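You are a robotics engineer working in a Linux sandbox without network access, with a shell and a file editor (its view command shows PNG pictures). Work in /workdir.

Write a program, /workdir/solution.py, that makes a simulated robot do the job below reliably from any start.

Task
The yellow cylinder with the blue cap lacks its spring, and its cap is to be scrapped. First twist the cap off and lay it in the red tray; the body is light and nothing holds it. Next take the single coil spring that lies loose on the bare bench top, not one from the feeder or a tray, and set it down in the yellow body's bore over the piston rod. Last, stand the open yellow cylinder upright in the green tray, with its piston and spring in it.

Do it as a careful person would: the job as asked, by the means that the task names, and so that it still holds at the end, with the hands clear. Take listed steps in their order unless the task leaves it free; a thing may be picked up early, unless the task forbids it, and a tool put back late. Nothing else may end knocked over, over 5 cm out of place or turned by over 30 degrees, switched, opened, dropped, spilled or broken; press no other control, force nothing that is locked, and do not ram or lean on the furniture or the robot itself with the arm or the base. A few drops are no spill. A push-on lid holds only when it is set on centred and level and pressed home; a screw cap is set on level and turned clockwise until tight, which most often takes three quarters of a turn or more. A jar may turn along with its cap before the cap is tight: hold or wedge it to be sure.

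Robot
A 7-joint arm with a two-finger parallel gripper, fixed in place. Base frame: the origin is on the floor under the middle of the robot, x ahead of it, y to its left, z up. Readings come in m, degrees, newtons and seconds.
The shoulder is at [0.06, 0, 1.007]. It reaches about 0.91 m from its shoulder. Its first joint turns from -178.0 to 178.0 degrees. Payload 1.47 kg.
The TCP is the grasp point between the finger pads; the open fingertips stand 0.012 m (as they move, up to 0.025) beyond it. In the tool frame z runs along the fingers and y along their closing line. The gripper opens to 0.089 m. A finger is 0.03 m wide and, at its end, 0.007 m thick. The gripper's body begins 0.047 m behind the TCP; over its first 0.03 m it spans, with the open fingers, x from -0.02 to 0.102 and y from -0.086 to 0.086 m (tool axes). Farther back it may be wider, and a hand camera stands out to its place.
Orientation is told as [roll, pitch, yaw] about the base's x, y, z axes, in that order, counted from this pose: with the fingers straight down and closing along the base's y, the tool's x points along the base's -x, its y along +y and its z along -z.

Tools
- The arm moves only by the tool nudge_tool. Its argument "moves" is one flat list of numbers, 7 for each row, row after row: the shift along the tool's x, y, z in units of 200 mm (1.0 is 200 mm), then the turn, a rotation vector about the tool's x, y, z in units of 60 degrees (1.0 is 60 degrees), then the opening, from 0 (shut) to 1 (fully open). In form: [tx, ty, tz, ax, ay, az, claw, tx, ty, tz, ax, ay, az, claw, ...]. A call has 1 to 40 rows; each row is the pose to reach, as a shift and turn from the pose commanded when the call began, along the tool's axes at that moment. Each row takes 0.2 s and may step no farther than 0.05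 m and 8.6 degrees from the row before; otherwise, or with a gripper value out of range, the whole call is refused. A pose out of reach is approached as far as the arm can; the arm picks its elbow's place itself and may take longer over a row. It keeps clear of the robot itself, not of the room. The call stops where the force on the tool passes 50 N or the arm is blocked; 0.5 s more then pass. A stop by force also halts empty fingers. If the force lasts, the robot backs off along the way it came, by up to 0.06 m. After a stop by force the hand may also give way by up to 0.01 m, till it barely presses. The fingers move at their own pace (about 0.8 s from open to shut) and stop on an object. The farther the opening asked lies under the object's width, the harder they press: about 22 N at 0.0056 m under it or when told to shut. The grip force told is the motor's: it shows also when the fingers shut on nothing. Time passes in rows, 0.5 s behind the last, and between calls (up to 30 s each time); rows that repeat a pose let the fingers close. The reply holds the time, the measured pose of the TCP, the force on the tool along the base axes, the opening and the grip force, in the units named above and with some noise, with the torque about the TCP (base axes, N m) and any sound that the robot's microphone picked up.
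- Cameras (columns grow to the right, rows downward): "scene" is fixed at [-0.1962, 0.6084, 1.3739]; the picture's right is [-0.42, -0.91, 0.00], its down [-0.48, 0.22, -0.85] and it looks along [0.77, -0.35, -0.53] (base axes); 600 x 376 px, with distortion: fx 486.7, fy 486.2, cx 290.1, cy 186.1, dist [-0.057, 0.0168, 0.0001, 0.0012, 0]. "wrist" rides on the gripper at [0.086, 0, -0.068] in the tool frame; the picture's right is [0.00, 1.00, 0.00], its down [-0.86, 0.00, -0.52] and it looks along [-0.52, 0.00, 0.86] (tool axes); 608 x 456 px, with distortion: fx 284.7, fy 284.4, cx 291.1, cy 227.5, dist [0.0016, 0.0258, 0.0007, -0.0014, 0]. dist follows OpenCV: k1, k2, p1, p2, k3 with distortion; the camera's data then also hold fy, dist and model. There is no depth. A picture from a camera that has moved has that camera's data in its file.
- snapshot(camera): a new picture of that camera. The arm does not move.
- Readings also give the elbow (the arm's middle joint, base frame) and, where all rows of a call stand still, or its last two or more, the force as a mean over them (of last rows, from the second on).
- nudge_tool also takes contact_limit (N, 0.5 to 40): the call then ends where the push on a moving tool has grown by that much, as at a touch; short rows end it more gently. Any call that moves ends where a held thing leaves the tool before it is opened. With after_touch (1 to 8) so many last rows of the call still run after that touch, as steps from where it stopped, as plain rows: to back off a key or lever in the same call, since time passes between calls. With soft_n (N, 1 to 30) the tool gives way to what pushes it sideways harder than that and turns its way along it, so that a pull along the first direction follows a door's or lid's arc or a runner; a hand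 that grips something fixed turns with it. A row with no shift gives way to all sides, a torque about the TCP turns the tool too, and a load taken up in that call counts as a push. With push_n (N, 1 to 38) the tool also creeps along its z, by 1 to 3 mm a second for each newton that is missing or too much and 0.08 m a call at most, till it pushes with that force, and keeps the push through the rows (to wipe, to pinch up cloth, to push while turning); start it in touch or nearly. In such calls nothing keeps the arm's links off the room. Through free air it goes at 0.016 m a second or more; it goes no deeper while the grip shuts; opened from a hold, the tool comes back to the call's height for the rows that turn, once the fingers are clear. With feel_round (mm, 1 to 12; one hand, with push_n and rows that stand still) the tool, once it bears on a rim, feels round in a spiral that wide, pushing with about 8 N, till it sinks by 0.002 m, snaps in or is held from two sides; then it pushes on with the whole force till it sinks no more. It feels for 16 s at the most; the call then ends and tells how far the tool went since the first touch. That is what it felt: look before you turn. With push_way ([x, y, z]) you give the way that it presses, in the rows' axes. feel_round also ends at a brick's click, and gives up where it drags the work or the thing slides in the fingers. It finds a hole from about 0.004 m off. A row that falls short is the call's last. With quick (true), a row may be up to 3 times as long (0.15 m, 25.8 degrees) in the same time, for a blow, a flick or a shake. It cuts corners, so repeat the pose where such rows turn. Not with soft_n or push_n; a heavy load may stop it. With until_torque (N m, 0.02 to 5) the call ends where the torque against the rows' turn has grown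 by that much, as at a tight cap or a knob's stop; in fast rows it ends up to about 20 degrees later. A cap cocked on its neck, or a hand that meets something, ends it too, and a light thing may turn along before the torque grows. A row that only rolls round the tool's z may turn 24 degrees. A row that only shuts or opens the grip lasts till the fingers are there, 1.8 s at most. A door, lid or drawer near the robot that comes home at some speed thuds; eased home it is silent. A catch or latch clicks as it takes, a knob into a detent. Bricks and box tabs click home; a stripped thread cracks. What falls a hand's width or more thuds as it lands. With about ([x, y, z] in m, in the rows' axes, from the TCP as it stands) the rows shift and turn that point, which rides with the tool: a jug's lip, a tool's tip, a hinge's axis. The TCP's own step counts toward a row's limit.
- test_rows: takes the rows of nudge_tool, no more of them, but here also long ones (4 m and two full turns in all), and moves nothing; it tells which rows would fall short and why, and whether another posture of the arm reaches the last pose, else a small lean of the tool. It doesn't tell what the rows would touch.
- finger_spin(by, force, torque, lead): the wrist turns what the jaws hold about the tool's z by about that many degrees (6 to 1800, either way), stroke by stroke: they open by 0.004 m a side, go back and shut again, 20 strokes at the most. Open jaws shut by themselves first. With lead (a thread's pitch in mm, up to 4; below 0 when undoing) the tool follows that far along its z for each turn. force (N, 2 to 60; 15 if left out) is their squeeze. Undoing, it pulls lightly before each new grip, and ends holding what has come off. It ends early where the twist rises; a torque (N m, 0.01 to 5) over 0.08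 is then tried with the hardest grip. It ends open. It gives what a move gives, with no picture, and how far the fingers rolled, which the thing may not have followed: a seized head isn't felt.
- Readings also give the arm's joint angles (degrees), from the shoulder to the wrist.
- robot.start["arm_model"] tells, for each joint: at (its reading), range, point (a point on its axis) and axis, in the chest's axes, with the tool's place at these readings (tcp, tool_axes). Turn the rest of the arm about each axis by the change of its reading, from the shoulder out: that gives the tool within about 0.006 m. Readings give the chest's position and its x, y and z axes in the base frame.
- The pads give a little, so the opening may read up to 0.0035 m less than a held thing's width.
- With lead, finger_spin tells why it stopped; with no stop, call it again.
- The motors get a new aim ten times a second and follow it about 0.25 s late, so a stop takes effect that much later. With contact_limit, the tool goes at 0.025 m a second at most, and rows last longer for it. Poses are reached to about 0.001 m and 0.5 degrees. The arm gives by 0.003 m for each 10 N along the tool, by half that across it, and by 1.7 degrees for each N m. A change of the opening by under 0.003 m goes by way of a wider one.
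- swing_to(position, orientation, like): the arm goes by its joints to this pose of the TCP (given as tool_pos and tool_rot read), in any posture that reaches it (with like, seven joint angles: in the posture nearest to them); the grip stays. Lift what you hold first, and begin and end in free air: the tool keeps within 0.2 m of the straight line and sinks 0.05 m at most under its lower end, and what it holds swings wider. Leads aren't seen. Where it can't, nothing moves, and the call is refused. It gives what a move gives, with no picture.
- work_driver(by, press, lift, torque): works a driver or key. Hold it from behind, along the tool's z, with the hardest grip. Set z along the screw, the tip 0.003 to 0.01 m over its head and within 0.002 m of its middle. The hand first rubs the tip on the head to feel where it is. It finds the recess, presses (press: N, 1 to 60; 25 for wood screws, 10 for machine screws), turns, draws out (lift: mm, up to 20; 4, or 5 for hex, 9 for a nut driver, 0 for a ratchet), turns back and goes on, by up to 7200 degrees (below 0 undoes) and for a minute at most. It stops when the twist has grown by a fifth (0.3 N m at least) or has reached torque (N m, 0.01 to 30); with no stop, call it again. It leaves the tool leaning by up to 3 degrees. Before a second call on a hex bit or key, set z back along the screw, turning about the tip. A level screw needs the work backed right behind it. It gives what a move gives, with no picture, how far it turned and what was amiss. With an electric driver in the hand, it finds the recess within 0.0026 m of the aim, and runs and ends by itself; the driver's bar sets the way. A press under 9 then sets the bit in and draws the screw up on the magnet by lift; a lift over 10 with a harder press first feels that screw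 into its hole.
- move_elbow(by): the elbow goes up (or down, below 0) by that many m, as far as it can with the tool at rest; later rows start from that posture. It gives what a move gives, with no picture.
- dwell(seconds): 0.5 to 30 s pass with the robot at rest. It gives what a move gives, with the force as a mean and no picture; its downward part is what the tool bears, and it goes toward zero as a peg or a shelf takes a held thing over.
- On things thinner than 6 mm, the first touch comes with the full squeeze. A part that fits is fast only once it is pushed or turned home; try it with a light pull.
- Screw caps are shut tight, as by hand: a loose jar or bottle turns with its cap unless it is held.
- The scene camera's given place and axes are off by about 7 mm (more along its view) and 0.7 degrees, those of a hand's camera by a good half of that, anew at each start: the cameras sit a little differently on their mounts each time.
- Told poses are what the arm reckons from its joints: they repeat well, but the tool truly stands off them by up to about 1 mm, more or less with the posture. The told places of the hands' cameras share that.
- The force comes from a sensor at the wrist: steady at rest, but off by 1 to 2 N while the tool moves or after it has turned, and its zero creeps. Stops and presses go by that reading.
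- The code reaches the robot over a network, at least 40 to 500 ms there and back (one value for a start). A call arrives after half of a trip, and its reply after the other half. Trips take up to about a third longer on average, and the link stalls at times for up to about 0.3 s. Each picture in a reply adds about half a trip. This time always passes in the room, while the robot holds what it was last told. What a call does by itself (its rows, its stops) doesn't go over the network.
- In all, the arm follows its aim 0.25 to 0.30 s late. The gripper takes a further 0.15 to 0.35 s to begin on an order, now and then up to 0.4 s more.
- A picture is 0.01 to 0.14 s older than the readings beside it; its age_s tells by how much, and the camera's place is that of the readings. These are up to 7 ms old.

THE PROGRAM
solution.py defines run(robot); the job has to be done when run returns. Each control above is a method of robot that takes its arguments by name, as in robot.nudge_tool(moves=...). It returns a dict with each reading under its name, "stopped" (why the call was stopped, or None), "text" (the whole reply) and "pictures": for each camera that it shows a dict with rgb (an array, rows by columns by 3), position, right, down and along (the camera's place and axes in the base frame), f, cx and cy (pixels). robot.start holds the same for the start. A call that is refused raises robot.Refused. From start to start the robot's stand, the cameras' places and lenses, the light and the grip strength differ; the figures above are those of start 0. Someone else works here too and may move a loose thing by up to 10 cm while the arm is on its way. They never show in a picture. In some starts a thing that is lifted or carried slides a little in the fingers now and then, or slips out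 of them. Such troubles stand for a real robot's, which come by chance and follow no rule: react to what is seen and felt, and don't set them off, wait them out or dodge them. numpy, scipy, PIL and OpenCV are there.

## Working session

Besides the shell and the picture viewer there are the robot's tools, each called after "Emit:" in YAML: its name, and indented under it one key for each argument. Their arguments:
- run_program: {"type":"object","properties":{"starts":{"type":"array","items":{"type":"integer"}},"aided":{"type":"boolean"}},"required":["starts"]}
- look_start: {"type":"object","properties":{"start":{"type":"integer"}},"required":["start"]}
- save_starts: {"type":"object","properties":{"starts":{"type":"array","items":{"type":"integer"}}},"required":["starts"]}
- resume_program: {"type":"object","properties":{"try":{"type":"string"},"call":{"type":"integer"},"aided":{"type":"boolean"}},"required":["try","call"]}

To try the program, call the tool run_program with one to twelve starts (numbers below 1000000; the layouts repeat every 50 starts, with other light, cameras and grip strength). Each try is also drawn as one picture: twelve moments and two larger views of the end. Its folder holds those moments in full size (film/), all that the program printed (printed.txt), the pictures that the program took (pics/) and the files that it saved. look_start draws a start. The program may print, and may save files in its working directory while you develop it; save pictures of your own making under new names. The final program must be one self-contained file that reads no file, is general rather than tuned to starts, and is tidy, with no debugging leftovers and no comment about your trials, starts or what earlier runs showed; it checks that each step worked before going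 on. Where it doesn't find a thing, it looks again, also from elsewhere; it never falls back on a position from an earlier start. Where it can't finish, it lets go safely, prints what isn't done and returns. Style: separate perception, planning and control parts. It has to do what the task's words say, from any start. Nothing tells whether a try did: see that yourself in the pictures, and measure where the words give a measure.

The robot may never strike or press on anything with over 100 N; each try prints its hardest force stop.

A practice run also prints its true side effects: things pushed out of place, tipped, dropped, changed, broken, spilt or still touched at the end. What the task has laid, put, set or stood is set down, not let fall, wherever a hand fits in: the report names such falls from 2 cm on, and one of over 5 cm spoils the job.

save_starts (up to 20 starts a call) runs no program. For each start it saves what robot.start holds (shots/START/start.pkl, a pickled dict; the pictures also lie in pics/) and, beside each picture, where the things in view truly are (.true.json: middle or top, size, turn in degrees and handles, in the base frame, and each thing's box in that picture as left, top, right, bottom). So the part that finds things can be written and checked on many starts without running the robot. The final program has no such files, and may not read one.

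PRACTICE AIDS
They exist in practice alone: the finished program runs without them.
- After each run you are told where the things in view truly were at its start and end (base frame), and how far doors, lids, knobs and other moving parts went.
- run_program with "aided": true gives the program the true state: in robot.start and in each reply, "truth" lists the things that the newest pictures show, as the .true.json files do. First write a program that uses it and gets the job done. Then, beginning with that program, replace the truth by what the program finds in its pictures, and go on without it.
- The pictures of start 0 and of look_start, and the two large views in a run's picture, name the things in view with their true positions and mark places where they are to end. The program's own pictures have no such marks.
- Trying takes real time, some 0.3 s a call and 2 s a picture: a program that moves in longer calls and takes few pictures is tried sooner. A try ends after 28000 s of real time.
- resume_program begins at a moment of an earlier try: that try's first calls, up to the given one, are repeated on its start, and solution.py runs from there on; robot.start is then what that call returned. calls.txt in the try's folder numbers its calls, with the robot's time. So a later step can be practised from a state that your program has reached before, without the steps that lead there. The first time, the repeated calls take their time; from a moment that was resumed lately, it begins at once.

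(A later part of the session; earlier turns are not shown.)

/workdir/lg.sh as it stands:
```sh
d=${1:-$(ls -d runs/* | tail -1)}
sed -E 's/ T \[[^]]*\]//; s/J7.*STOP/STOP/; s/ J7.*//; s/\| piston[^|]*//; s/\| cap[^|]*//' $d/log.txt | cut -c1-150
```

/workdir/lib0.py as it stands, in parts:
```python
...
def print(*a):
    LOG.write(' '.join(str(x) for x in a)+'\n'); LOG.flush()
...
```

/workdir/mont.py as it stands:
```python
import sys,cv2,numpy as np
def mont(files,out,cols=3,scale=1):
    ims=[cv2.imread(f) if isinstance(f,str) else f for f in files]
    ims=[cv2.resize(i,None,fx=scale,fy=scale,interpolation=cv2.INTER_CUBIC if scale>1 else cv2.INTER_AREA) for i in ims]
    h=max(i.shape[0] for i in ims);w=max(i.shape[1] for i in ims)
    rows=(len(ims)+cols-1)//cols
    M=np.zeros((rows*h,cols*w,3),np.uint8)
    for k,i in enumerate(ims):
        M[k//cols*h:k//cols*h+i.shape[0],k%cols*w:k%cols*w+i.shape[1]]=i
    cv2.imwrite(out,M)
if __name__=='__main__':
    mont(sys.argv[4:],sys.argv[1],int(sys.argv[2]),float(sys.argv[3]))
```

Emit:
run_program:
  starts: [1,2,4,5,6,7,8,9]
  aided: true

```text
start 1: the program ran to its end; ended at 92 s after 79 calls; force stops 0; side effects: none; picture: runs/017_start1/film.png
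truly, at the start (base frame, m): finished narrow-bore cylinder middle [0.523, 0.41, 0.802], turned -45.0 degrees; coil spring middle [0.551, 0.325, 0.798], turned -45.0 degrees; yellow finished cylinder bore top [0.523, 0.41, 0.793], turned -75.0 degrees; good tray top [0.665, 0.269, 0.793], turned -45.0 degrees; parts tray middle [0.665, 0.269, 0.802], turned -45.0 degrees; cylinder cap middle [0.523, 0.41, 0.814], turned -45.0 degrees
truly, at the end (base frame, m): finished narrow-bore cylinder middle [0.665, 0.269, 0.806], turned -39.0 degrees; coil spring middle [0.665, 0.27, 0.809], turned -43.0 degrees; yellow finished cylinder bore top [0.665, 0.269, 0.797], turned -69.0 degrees; good tray top [0.665, 0.269, 0.793], turned -45.0 degrees; narrow piston middle [0.665, 0.269, 0.808], turned -68.0 degrees; parts tray middle [0.665, 0.269, 0.802], turned -45.0 degrees; cap feed button middle [0.838, 0.35, 0.84], slid to -0.0 (shut 0.0, open 0.004); spring feed button middle [0.875, 0.314, 0.84], slid to -0.0 (shut 0.0, open 0.004); test button middle [0.911, 0.277, 0.84], slid to -0.0 (shut 0.0, open 0.004); belt switch middle [0.882, 0.395, 0.849], turned to 0.0 degrees (shut -50.0, open 50.0); air valve middle [0.928, 0.35, 0.849], turned to 90.0 degrees (shut 0.0, open 90.0); parts tray middle [0.417, 0.516, 0.802], turned -45.0 degrees
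truly, parts that move: cap feed button slides from 0 (shut) to 4 (open) mm: -0 at the start, -0 to -0 on the way, -0 at the end; belt switch turns from -50 (shut) to 50 (open) degrees: 0 at the start, 0 to 0 on the way, 0 at the end; spring feed button slides from 0 (shut) to 4 (open) mm: -0 at the start, -0 to -0 on the way, -0 at the end; air valve turns from 0 (shut) to 90 (open) degrees: 90 at the start, 90 to 90 on the way, 90 at the end; test button slides from 0 (shut) to 4 (open) mm: -0 at the start, -0 to -0 on the way, -0 at the end; spring shuttle slides from 0 (shut) to 69 (open) mm: 0 at the start, 0 to 0 on the way, 0 at the end

start 2: the program ran to its end; ended at 115 s after 79 calls; force stops 0; side effects: none; picture: runs/017_start2/film.png
truly, at the start (base frame, m): finished narrow-bore cylinder middle [0.452, 0.481, 0.802], turned -45.0 degrees; coil spring middle [0.481, 0.396, 0.798], turned -45.0 degrees; yellow finished cylinder bore top [0.452, 0.481, 0.793], turned -75.0 degrees; good tray top [0.594, 0.34, 0.793], turned -45.0 degrees; parts tray middle [0.346, 0.587, 0.802], turned -45.0 degrees; cylinder cap middle [0.452, 0.481, 0.814], turned -45.0 degrees
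truly, at the end (base frame, m): finished narrow-bore cylinder middle [0.595, 0.341, 0.806], turned -39.0 degrees; coil spring middle [0.595, 0.34, 0.809], turned -42.0 degrees; yellow finished cylinder bore top [0.595, 0.341, 0.797], turned -69.0 degrees; good tray top [0.594, 0.34, 0.793], turned -45.0 degrees; narrow piston middle [0.595, 0.341, 0.808], turned -69.0 degrees; parts tray middle [0.594, 0.34, 0.802], turned -45.0 degrees; cap feed button middle [0.767, 0.421, 0.84], slid to -0.0 (shut 0.0, open 0.004); spring feed button middle [0.804, 0.384, 0.84], slid to -0.0 (shut 0.0, open 0.004); test button middle [0.841, 0.348, 0.84], slid to -0.0 (shut 0.0, open 0.004); belt switch middle [0.812, 0.466, 0.849], turned to 0.0 degrees (shut -50.0, open 50.0); air valve middle [0.857, 0.42, 0.849], turned to 90.0 degrees (shut 0.0, open 90.0); reset button middle [0.877, 0.311, 0.84], slid to -0.0 (shut 0.0, open 0.004); main switch middle [0.902, 0.375, 0.849], turned to 90.0 degrees (shut 0.0, open 90.0); parts tray middle [0.346, 0.587, 0.802], turned -45.0 degrees
truly, parts that move: cap feed button slides from 0 (shut) to 4 (open) mm: -0 at the start, -0 to -0 on the way, -0 at the end; belt switch turns from -50 (shut) to 50 (open) degrees: 0 at the start, 0 to 0 on the way, 0 at the end; spring feed button slides from 0 (shut) to 4 (open) mm: -0 at the start, -0 to -0 on the way, -0 at the end; air valve turns from 0 (shut) to 90 (open) degrees: 90 at the start, 90 to 90 on the way, 90 at the end; test button slides from 0 (shut) to 4 (open) mm: -0 at the start, -0 to -0 on the way, -0 at the end; spring shuttle slides from 0 (shut) to 69 (open) mm: 0 at the start, 0 to 0 on the way, 0 at the end; reset button slides from 0 (shut) to 4 (open) mm: -0 at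 the start, -0 to -0 on the way, -0 at the end; main switch turns from 0 (shut) to 90 (open) degrees: 90 at the start, 90 to 90 on the way, 90 at the end

start 4: the program ran to its end; ended at 115 s after 79 calls; force stops 0; side effects: none; picture: runs/017_start4/film.png
truly, at the start (base frame, m): finished narrow-bore cylinder middle [0.452, 0.41, 0.802], turned -45.0 degrees; coil spring middle [0.481, 0.325, 0.798], turned -45.0 degrees; yellow finished cylinder bore top [0.452, 0.41, 0.793], turned -75.0 degrees; good tray top [0.594, 0.269, 0.793], turned -45.0 degrees; parts tray middle [0.346, 0.516, 0.802], turned -45.0 degrees; cylinder cap middle [0.452, 0.41, 0.814], turned -45.0 degrees
truly, at the end (base frame, m): finished narrow-bore cylinder middle [0.594, 0.269, 0.806], turned -42.0 degrees; coil spring middle [0.595, 0.269, 0.809], turned -45.0 degrees; yellow finished cylinder bore top [0.594, 0.269, 0.797], turned -72.0 degrees; good tray top [0.594, 0.269, 0.793], turned -45.0 degrees; narrow piston middle [0.594, 0.268, 0.808], turned -72.0 degrees; parts tray middle [0.594, 0.269, 0.802], turned -45.0 degrees; cap feed button middle [0.767, 0.35, 0.84], slid to -0.0 (shut 0.0, open 0.004); spring feed button middle [0.804, 0.314, 0.84], slid to -0.0 (shut 0.0, open 0.004); test button middle [0.841, 0.277, 0.84], slid to -0.0 (shut 0.0, open 0.004); belt switch middle [0.812, 0.395, 0.849], turned to 0.0 degrees (shut -50.0, open 50.0); air valve middle [0.857, 0.35, 0.849], turned to 90.0 degrees (shut 0.0, open 90.0); parts tray middle [0.346, 0.516, 0.802], turned -45.0 degrees
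truly, parts that move: cap feed button slides from 0 (shut) to 4 (open) mm: -0 at the start, -0 to -0 on the way, -0 at the end; belt switch turns from -50 (shut) to 50 (open) degrees: 0 at the start, 0 to 0 on the way, 0 at the end; spring feed button slides from 0 (shut) to 4 (open) mm: -0 at the start, -0 to -0 on the way, -0 at the end; air valve turns from 0 (shut) to 90 (open) degrees: 90 at the start, 90 to 90 on the way, 90 at the end; test button slides from 0 (shut) to 4 (open) mm: -0 at the start, -0 to -0 on the way, -0 at the end; spring shuttle slides from 0 (shut) to 69 (open) mm: 0 at the start, 0 to 0 on the way, 0 at the end; main switch turns from 0 (shut) to 90 (open) degrees: 90 at the start, 90 to 90 on the way, 90 at the end

start 5: the program ran to its end; ended at 110 s after 79 calls; force stops 0; side effects: none; picture: runs/017_start5/film.png
truly, at the start (base frame, m): finished narrow-bore cylinder middle [0.488, 0.446, 0.802], turned -45.0 degrees; coil spring middle [0.516, 0.361, 0.798], turned -45.0 degrees; yellow finished cylinder bore top [0.488, 0.446, 0.793], turned -75.0 degrees; good tray top [0.629, 0.304, 0.793], turned -45.0 degrees; parts tray middle [0.382, 0.552, 0.802], turned -45.0 degrees; cylinder cap middle [0.488, 0.446, 0.814], turned -45.0 degrees
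truly, at the end (base frame, m): finished narrow-bore cylinder middle [0.628, 0.303, 0.806], turned -41.0 degrees; coil spring middle [0.628, 0.303, 0.809], turned -44.0 degrees; yellow finished cylinder bore top [0.628, 0.303, 0.797], turned -71.0 degrees; good tray top [0.629, 0.304, 0.793], turned -45.0 degrees; narrow piston middle [0.628, 0.304, 0.808], turned -71.0 degrees; parts tray middle [0.629, 0.304, 0.802], turned -45.0 degrees; cap feed button middle [0.802, 0.386, 0.84], slid to -0.0 (shut 0.0, open 0.004); spring feed button middle [0.839, 0.349, 0.84], slid to -0.0 (shut 0.0, open 0.004); test button middle [0.876, 0.312, 0.84], slid to -0.0 (shut 0.0, open 0.004); belt switch middle [0.847, 0.43, 0.849], turned to 0.0 degrees (shut -50.0, open 50.0); air valve middle [0.892, 0.385, 0.849], turned to 90.0 degrees (shut 0.0, open 90.0); reset button middle [0.913, 0.275, 0.84], slid to -0.0 (shut 0.0, open 0.004); main switch middle [0.937, 0.34, 0.849], turned to 90.0 degrees (shut 0.0, open 90.0); emergency stop middle [0.991, 0.28, 0.862], slid to 0.0 (shut 0.0, open 0.008); wide-bore cylinder body middle [1.025, 0.173, 0.806], turned -45.0 degrees; cylinder cap middle [0.383, 0.551, 0.799], turned 85.0 degrees
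truly, parts that move: cap feed button slides from 0 (shut) to 4 (open) mm: -0 at the start, -0 to -0 on the way, -0 at the end; belt switch turns from -50 (shut) to 50 (open) degrees: 0 at the start, 0 to 0 on the way, 0 at the end; spring feed button slides from 0 (shut) to 4 (open) mm: -0 at the start, -0 to -0 on the way, -0 at the end; air valve turns from 0 (shut) to 90 (open) degrees: 90 at the start, 90 to 90 on the way, 90 at the end; test button slides from 0 (shut) to 4 (open) mm: -0 at the start, -0 to -0 on the way, -0 at the end; spring shuttle slides from 0 (shut) to 69 (open) mm: 0 at the start, 0 to 0 on the way, 0 at the end; reset button slides from 0 (shut) to 4 (open) mm: -0 at the start, -0 to -0 on the way, -0 at the end; main switch turns from 0 (shut) to 90 (open) degrees: 90 at the start, 90 to 90 on the way, 90 at the end

start 6: the program ran to its end; ended at 107 s after 79 calls; force stops 0; side effects: none; picture: runs/017_start6/film.png
truly, at the start (base frame, m): finished narrow-bore cylinder middle [0.417, 0.446, 0.802], turned -45.0 degrees; coil spring middle [0.445, 0.361, 0.798], turned -45.0 degrees; yellow finished cylinder bore top [0.417, 0.446, 0.793], turned -75.0 degrees; good tray top [0.558, 0.304, 0.793], turned -45.0 degrees; parts tray middle [0.558, 0.304, 0.802], turned -45.0 degrees; cylinder cap middle [0.417, 0.446, 0.814], turned -45.0 degrees
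truly, at the end (base frame, m): finished narrow-bore cylinder middle [0.559, 0.304, 0.806], turned -40.0 degrees; coil spring middle [0.559, 0.304, 0.809], turned -54.0 degrees; yellow finished cylinder bore top [0.559, 0.304, 0.797], turned -70.0 degrees; good tray top [0.558, 0.304, 0.793], turned -45.0 degrees; narrow piston middle [0.559, 0.304, 0.808], turned -69.0 degrees; parts tray middle [0.558, 0.304, 0.802], turned -45.0 degrees; cap feed button middle [0.732, 0.386, 0.84], slid to -0.0 (shut 0.0, open 0.004); spring feed button middle [0.768, 0.349, 0.84], slid to -0.0 (shut 0.0, open 0.004); test button middle [0.805, 0.312, 0.84], slid to -0.0 (shut 0.0, open 0.004); air valve middle [0.822, 0.385, 0.849], turned to 90.0 degrees (shut 0.0, open 90.0); cylinder cap middle [0.311, 0.552, 0.799], turned 87.0 degrees; parts tray middle [0.311, 0.552, 0.802], turned -45.0 degrees
truly, parts that move: cap feed button slides from 0 (shut) to 4 (open) mm: -0 at the start, -0 to -0 on the way, -0 at the end; test button slides from 0 (shut) to 4 (open) mm: -0 at the start, -0 to -0 on the way, -0 at the end; belt switch turns from -50 (shut) to 50 (open) degrees: 0 at the start, 0 to 0 on the way, 0 at the end; spring feed button slides from 0 (shut) to 4 (open) mm: -0 at the start, -0 to -0 on the way, -0 at the end; air valve turns from 0 (shut) to 90 (open) degrees: 90 at the start, 90 to 90 on the way, 90 at the end; spring shuttle slides from 0 (shut) to 69 (open) mm: 0 at the start, 0 to 0 on the way, 0 at the end; main switch turns from 0 (shut) to 90 (open) degrees: 90 at the start, 90 to 90 on the way, 90 at the end; reset button slides from 0 (shut) to 4 (open) mm: -0 at the start, -0 to -0 on the way, -0 at the end

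start 7: the program ran to its end; ended at 98 s after 79 calls; force stops 0; side effects: none; picture: runs/017_start7/film.png
truly, at the start (base frame, m): finished narrow-bore cylinder middle [0.523, 0.41, 0.802], turned -45.0 degrees; coil spring middle [0.551, 0.325, 0.798], turned -45.0 degrees; yellow finished cylinder bore top [0.523, 0.41, 0.793], turned -75.0 degrees; good tray top [0.665, 0.269, 0.793], turned -45.0 degrees; parts tray middle [0.417, 0.516, 0.802], turned -45.0 degrees
truly, at the end (base frame, m): finished narrow-bore cylinder middle [0.665, 0.269, 0.806], turned -40.0 degrees; coil spring middle [0.666, 0.27, 0.809], turned -45.0 degrees; yellow finished cylinder bore top [0.665, 0.269, 0.797], turned -70.0 degrees; good tray top [0.665, 0.269, 0.793], turned -45.0 degrees; narrow piston middle [0.665, 0.27, 0.808], turned -69.0 degrees; parts tray middle [0.665, 0.269, 0.802], turned -45.0 degrees; cap feed button middle [0.838, 0.35, 0.84], slid to -0.0 (shut 0.0, open 0.004); spring feed button middle [0.875, 0.314, 0.84], slid to -0.0 (shut 0.0, open 0.004); test button middle [0.911, 0.277, 0.84], slid to -0.0 (shut 0.0, open 0.004); belt switch middle [0.882, 0.395, 0.849], turned to 0.0 degrees (shut -50.0, open 50.0); air valve middle [0.928, 0.35, 0.849], turned to 90.0 degrees (shut 0.0, open 90.0); main switch middle [0.973, 0.304, 0.849], turned to 90.0 degrees (shut 0.0, open 90.0); parts tray middle [0.417, 0.516, 0.802], turned -45.0 degrees
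truly, parts that move: cap feed button slides from 0 (shut) to 4 (open) mm: -0 at the start, -0 to -0 on the way, -0 at the end; belt switch turns from -50 (shut) to 50 (open) degrees: 0 at the start, 0 to 0 on the way, 0 at the end; spring feed button slides from 0 (shut) to 4 (open) mm: -0 at the start, -0 to -0 on the way, -0 at the end; air valve turns from 0 (shut) to 90 (open) degrees: 90 at the start, 90 to 90 on the way, 90 at the end; test button slides from 0 (shut) to 4 (open) mm: -0 at the start, -0 to -0 on the way, -0 at the end; spring shuttle slides from 0 (shut) to 69 (open) mm: 0 at the start, 0 to 0 on the way, 0 at the end; main switch turns from 0 (shut) to 90 (open) degrees: 90 at the start, 90 to 90 on the way, 90 at the end; reset button slides from 0 (shut) to 4 (open) mm: -0 at the start, -0 to -0 on the way, -0 at the end

start 8: the program ran to its end; ended at 99 s after 79 calls; force stops 0; side effects: none; picture: runs/017_start8/film.png
truly, at the start (base frame, m): finished narrow-bore cylinder middle [0.452, 0.481, 0.802], turned -45.0 degrees; coil spring middle [0.481, 0.396, 0.798], turned -45.0 degrees; yellow finished cylinder bore top [0.452, 0.481, 0.793], turned -75.0 degrees; good tray top [0.594, 0.34, 0.793], turned -45.0 degrees; cylinder cap middle [0.452, 0.481, 0.814], turned -45.0 degrees; parts tray middle [0.346, 0.587, 0.802], turned -45.0 degrees; parts tray middle [0.594, 0.34, 0.802], turned -45.0 degrees
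truly, at the end (base frame, m): finished narrow-bore cylinder middle [0.611, 0.323, 0.806], turned -39.0 degrees; coil spring middle [0.611, 0.323, 0.809], turned -40.0 degrees; yellow finished cylinder bore top [0.611, 0.323, 0.797], turned -69.0 degrees; good tray top [0.611, 0.322, 0.793], turned -48.0 degrees; narrow piston middle [0.611, 0.323, 0.808], turned -69.0 degrees; parts tray middle [0.611, 0.322, 0.802], turned -48.0 degrees; cap feed button middle [0.767, 0.421, 0.84], slid to -0.0 (shut 0.0, open 0.004); spring feed button middle [0.804, 0.384, 0.84], slid to -0.0 (shut 0.0, open 0.004); test button middle [0.841, 0.348, 0.84], slid to -0.0 (shut 0.0, open 0.004); belt switch middle [0.812, 0.466, 0.849], turned to 0.0 degrees (shut -50.0, open 50.0); reset button middle [0.877, 0.311, 0.84], slid to -0.0 (shut 0.0, open 0.004); air valve middle [0.857, 0.42, 0.849], turned to 90.0 degrees (shut 0.0, open 90.0); main switch middle [0.902, 0.375, 0.849], turned to 90.0 degrees (shut 0.0, open 90.0); tester guard lid middle [0.985, 0.463, 0.849], turned to -0.0 degrees (shut 0.0, open 100.0); wide-bore cylinder body middle [0.989, 0.209, 0.806], turned -45.0 degrees; cylinder cap middle [0.347, 0.587, 0.799], turned 83.0 degrees
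truly, parts that move: cap feed button slides from 0 (shut) to 4 (open) mm: -0 at the start, -0 to -0 on the way, -0 at the end; belt switch turns from -50 (shut) to 50 (open) degrees: 0 at the start, 0 to 0 on the way, 0 at the end; spring feed button slides from 0 (shut) to 4 (open) mm: -0 at the start, -0 to -0 on the way, -0 at the end; air valve turns from 0 (shut) to 90 (open) degrees: 90 at the start, 90 to 90 on the way, 90 at the end; test button slides from 0 (shut) to 4 (open) mm: -0 at the start, -0 to -0 on the way, -0 at the end; spring shuttle slides from 0 (shut) to 69 (open) mm: 0 at the start, 0 to 0 on the way, 0 at the end; reset button slides from 0 (shut) to 4 (open) mm: -0 at the start, -0 to -0 on the way, -0 at the end; main switch turns from 0 (shut) to 90 (open) degrees: 90 at the start, 90 to 90 on the way, 90 at the end

start 9: the program ran to its end; ended at 93 s after 79 calls; force stops 0; side effects: none; picture: runs/017_start9/film.png
truly, at the start (base frame, m): finished narrow-bore cylinder middle [0.523, 0.481, 0.802], turned -45.0 degrees; coil spring middle [0.551, 0.396, 0.798], turned -45.0 degrees; yellow finished cylinder bore top [0.523, 0.481, 0.793], turned -75.0 degrees; good tray top [0.665, 0.34, 0.793], turned -45.0 degrees
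truly, at the end (base frame, m): finished narrow-bore cylinder middle [0.666, 0.341, 0.806], turned -6.0 degrees; coil spring middle [0.666, 0.341, 0.809], turned -46.0 degrees; yellow finished cylinder bore top [0.666, 0.341, 0.797], turned -36.0 degrees; good tray top [0.665, 0.34, 0.793], turned -45.0 degrees; narrow piston middle [0.666, 0.34, 0.808], turned -36.0 degrees; parts tray middle [0.665, 0.34, 0.802], turned -45.0 degrees; cap feed button middle [0.838, 0.421, 0.84], slid to -0.0 (shut 0.0, open 0.004); spring feed button middle [0.875, 0.384, 0.84], slid to -0.0 (shut 0.0, open 0.004); test button middle [0.911, 0.348, 0.84], slid to -0.0 (shut 0.0, open 0.004); belt switch middle [0.882, 0.466, 0.849], turned to 0.0 degrees (shut -50.0, open 50.0); air valve middle [0.928, 0.42, 0.849], turned to 90.0 degrees (shut 0.0, open 90.0); main switch middle [0.973, 0.375, 0.849], turned to 90.0 degrees (shut 0.0, open 90.0); parts tray middle [0.417, 0.587, 0.802], turned -45.0 degrees; tester guard lid middle [1.056, 0.463, 0.849], turned to -0.0 degrees (shut 0.0, open 100.0)
truly, parts that move: cap feed button slides from 0 (shut) to 4 (open) mm: -0 at the start, -0 to -0 on the way, -0 at the end; belt switch turns from -50 (shut) to 50 (open) degrees: 0 at the start, 0 to 0 on the way, 0 at the end; spring feed button slides from 0 (shut) to 4 (open) mm: -0 at the start, -0 to -0 on the way, -0 at the end; air valve turns from 0 (shut) to 90 (open) degrees: 90 at the start, 90 to 90 on the way, 90 at the end; test button slides from 0 (shut) to 4 (open) mm: -0 at the start, -0 to -0 on the way, -0 at the end; spring shuttle slides from 0 (shut) to 69 (open) mm: 0 at the start, 0 to 0 on the way, 0 at the end; main switch turns from 0 (shut) to 90 (open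) degrees: 90 at the start, 90 to 90 on the way, 90 at the end; tester guard lid turns from 0 (shut) to 100 (open) degrees: -0 at the start, -0 to -0 on the way, -0 at the end
```

```bash
cd /workdir
for s in 1 2 4 5 6 7 8 9; do echo -n "$s: "; grep '##' runs/017_start$s/log.txt | grep -E 'depth|z1' | cut -c1-60 | tr '\n' ' '; echo; done
python3 - <<'E'
import pickle,numpy as np
for s in range(50):
    d=pickle.load(open(f'shots/{s}/start.pkl','rb')); j=d['joint angles']
    if abs(j[2])>45 or j[6]>-80 or j[6]<-157 or j[0]<20: print(s,d['tool_pos'],j)
for s in (8,9):
    D=pickle.load(open(f'runs/017_start{s}/data.pkl','rb'))
    print(s,[(d['tag'],[t['top'][:2] for t in d['truth'] if t['name']=='good tray']) for d in D[-7:]] if s==8 else [(d['tag'],[t['yaw'] for t in d['truth'] if t['name'] in('cylinder cap','finished narrow-bore cylinder')]) for d in D[7:11]])
E
./lg.sh runs/017_start9 | sed -n 9,14p | cut -c1-110; ./lg.sh runs/017_start8 | tail -7 | cut -c1-110
```

```text
1: ## depth 0.006199999999999983 0.0396 27.8 ## z1 0.8116 z2 0.8076 [0.5257 0.4081 0.8401] 0.0173 {'name' 
2: ## depth 0.006300000000000083 0.0396 27.6 ## z1 0.8083 z2 0.8066 [0.4569 0.481  0.8404] 0.0172 {'name' 
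4: ## depth 0.005099999999999993 0.0395 27.9 ## z1 0.8075 z2 0.8059 [0.4558 0.4093 0.8403] 0.0172 {'name' 
5: ## depth 0.005299999999999971 0.0398 28.0 ## z1 0.8120 z2 0.8085 [0.4922 0.4446 0.8402] 0.0172 {'name' 
6: ## depth 0.005599999999999938 0.04 27.8 ## z1 0.8071 z2 0.8064 [0.4214 0.4465 0.8398] 0.0173 {'name' 
7: ## depth 0.006399999999999961 0.0396 27.5 ## z1 0.8122 z2 0.8085 [0.5281 0.412  0.8393] 0.0173 {'name' 
8: ## depth 0.005199999999999982 0.0398 27.5 ## z1 0.8078 z2 0.8076 [0.4541 0.4836 0.841 ] 0.0172 {'name' 
9: ## depth 0.006099999999999994 0.0396 27.8 ## z1 0.8107 z2 0.8071 [0.5056 0.4838 0.8404] 0.0173 {'name' 
28 [0.3896, -0.0385, 1.0498] [65.9, -52.4, -47.2, 127.3, -35.5, 93.5, -149.9]
37 [0.4697, -0.0051, 1.0246] [82.7, -42.3, -62.9, 118.8, -37.1, 84.9, -148.8]
45 [0.5338, -0.008, 1.0306] [-106.1, -51.3, 73.2, 103.8, 48.6, 94.0, 142.7]
46 [0.4586, 0.0608, 1.0166] [51.7, -18.6, -37.9, 123.4, -11.9, 71.9, -161.0]
8 [('springnear', [[0.594, 0.34]]), ('lean', [[0.594, 0.34]]), ('seated', [[0.594, 0.34]]), ('bodyhover', [[0.594, 0.34]]), ('bodylift', [[0.594, 0.34]]), ('overgreen', [[0.611, 0.322]]), ('done', [[0.611, 0.322]])]
9 [('hover', [-45.0, -45.0]), ('twisted', [-8.0, 84.0]), ('capgrip', [-8.0, 84.0]), ('caplift', [-8.0, 84.0])]
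9  t 16.4 p [0.5125, 0.4772, 0.8547] r [-0.1, 0.2, -129.8] F [-0.1, 2.1, -1.4] w 0.0176 g 0.0
10  t 18.5 p [0.5123, 0.4776, 0.8445] r [0.0, 0.2, -129.8] F [0.1, 0.1, 0.7] w 0.0176 g 0.1 STOP stopped in ro
11  t 20.1 p [0.5144, 0.4799, 0.8438] r [0.2, 1.0, -129.8] F [-5.2, -3.9, 24.6] w 0.0187 g 2.6
12  t 25.1 p [0.5184, 0.4837, 0.8442] r [1.1, -0.5, -0.5] F [4.0, 1.3, 25.1] w 0.0187 g 2.8
13  t 27.0 p [0.5131, 0.479, 0.845] r [-0.4, 0.6, -0.4] F [0.2, -2.0, 1.7] w 0.0176 g 0.1 STOP stopped in row 
14 fine e=[-10.1   5.   15. ] t 28.0 p [0.5034, 0.4837, 0.8597] r [0.1, 0.1, 0.1] F [0.2, -2.0, 1.6] w 0.0176 
49  t 89.3 p [0.5942, 0.3426, 0.8544] r [-0.5, -0.1, -0.1] F [-0.1, 0.1, -0.1] w 0.0398 g 27.5
## body 0.0398 None [{'name': 'finished narrow-bore cylinder', 'centre': [0.595, 0.343, 0.824], 'size': [0.04,
50  t 90.5 p [0.6096, 0.3213, 0.8541] r [-0.5, -0.1, -0.1] F [0.3, 0.2, 0.0] w 0.0398 g 28.4
51  t 92.8 p [0.6102, 0.3221, 0.8368] r [-0.5, -0.1, -0.1] F [0.1, 0.1, 0.3] w 0.0398 g 28.4 STOP stopped in r
52  t 95.4 p [0.6105, 0.3213, 0.8369] r [-0.5, -0.1, -0.1] F [0.1, 0.0, 0.2] w 0.0534 g 0.1
53  t 97.3 p [0.6102, 0.3204, 0.8872] r [-0.5, 0.0, -0.1] F [-0.1, -0.2, 0.1] w 0.0534 g 0.0
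54  t 98.4 p [0.6567, 0.3204, 0.8849] r [0.2, -0.1, -0.1] F [-0.4, -0.3, 0.3] w 0.0534 g 0.1
```

```bash
cd /workdir; sed -n 1,10p runs/017_start9/log.txt | sed -E 's/ T \[[^]]*\]//' | cut -c1-190
python3 - <<'E'
import pickle,numpy as np
for s in (1,2,4,5,6,7,8,9):
    D=pickle.load(open(f'runs/017_start{s}/data.pkl','rb'))
    o=f'{s}: '
    for d in D:
        n={'caplift':'cylinder cap','overred':'cylinder cap','springlift':'coil spring','springnear':'coil spring','lean':'coil spring','bodylift':'finished narrow-bore cylinder','overgreen':'finished narrow-bore cylinder'}.get(d['tag'])
        if n:
            T=[t for t in d['truth'] if t['name']==n]
            if T:
                t=min(T,key=lambda t:np.linalg.norm(t['centre']-d['pos'])); v=d['R'].T@(t['centre']-d['pos'])*1000
                o+=f"{d['tag'][:7]} {v[0]:.0f},{v[2]:.0f} t{t['tilt']}| "
    print(o)
E
```

```text
1  t 3.5 p [0.5229, 0.4776, 1.0312] r [0.0, -0.1, 0.1] F [0.1, -0.4, 0.5] w 0.0889 g 0.1 J7 -137.5    ['out of reach, approached as far as the arm can']
2  t 5.4 p [0.5424, 0.4886, 0.9504] r [0.0, -0.2, 20.1] F [0.0, -0.3, 0.5] w 0.0176 g 0.0 J7 -158.2    []
3  t 6.6 p [0.5377, 0.4866, 0.8761] r [0.0, -0.2, 20.1] F [0.1, -0.4, 0.1] w 0.0176 g 0.0 J7 -158.8    []
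4  t 8.8 p [0.5911, 0.4655, 0.8802] r [-0.2, -0.1, -30.2] F [-0.2, 0.7, 0.2] w 0.0176 g 0.1 J7 -113.9    []
5  t 11.0 p [0.4578, 0.4977, 0.9509] r [0.1, 0.1, -80.0] F [0.0, 1.5, -1.0] w 0.0176 g 0.2 J7 -58.8    []
6  t 13.1 p [0.5055, 0.3933, 0.9503] r [-0.1, 0.2, -129.9] F [-0.5, 2.5, -1.5] w 0.0176 g 0.0 J7 -22.3    []
7  t 14.6 p [0.4947, 0.4563, 0.8757] r [0.0, 0.1, -129.9] F [-0.3, 2.0, -1.3] w 0.0176 g 0.1 J7 -19.2    []
8  t 15.5 p [0.5122, 0.477, 0.861] r [0.0, 0.1, -129.9] F [-0.1, 2.2, -1.6] w 0.0176 g 0.2 J7 -18.2    []
9  t 16.4 p [0.5125, 0.4772, 0.8547] r [-0.1, 0.2, -129.8] F [-0.1, 2.1, -1.4] w 0.0176 g 0.0 J7 -18.4    []
10  t 18.5 p [0.5123, 0.4776, 0.8445] r [0.0, 0.2, -129.8] F [0.1, 0.1, 0.7] w 0.0176 g 0.1 J7 -18.5 STOP stopped in row 8: the force on the tool changed by as much a  ['stopped in row 8']
1: caplift 0,24 t0| overred 1,24 t0| springl -1,28 t0| springn -1,28 t0| lean -1,28 t10| bodylif -0,18 t0| overgre -1,17 t0| 
2: caplift -1,24 t0| overred 1,24 t0| springl 1,28 t1| springn 2,28 t1| lean 1,28 t10| bodylif -1,17 t0| overgre -1,18 t0| 
4: caplift -1,24 t0| overred -1,24 t0| springl -0,28 t1| springn 1,28 t1| lean -0,28 t10| bodylif 0,17 t0| overgre 1,17 t0| 
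5: caplift -1,24 t0| overred 0,24 t0| springl -0,28 t0| springn 1,28 t0| lean 0,28 t10| bodylif 1,17 t1| overgre 1,17 t0| 
6: caplift 0,24 t0| overred 1,24 t0| springl -0,27 t0| springn 0,28 t0| lean -1,26 t10| bodylif -1,17 t0| overgre -1,17 t0| 
7: caplift -1,23 t0| overred -1,23 t0| springl -0,29 t0| springn 0,28 t1| lean 0,27 t10| bodylif -0,17 t0| overgre 0,17 t0| 
8: caplift -2,24 t0| overred -1,25 t0| springl 0,27 t0| springn 1,27 t0| lean 0,27 t10| bodylif 0,17 t0| overgre -1,30 t2| 
9: caplift 2,24 t0| overred 2,24 t0| springl -0,27 t0| springn -1,28 t0| lean -1,27 t10| bodylif -0,17 t0| overgre -0,18 t0| 
```

```bash
cd /workdir
python3 - <<'E'
import pickle,numpy as np,cv2
from mont import mont
ims=[]
for s,tags in ((2,('over','springfar','springnear')),(6,('springfar','spring','seated')),(9,('overred','lean','overgreen'))):
    D=pickle.load(open(f'runs/017_start{s}/data.pkl','rb'))
    ims+=[next(d for d in D if d['tag']==t)['pic']['rgb'][:,:,::-1].copy() for t in tags]
mont(ims,'v/a.png',3,0.85)
E
```

```text
(no output)
```

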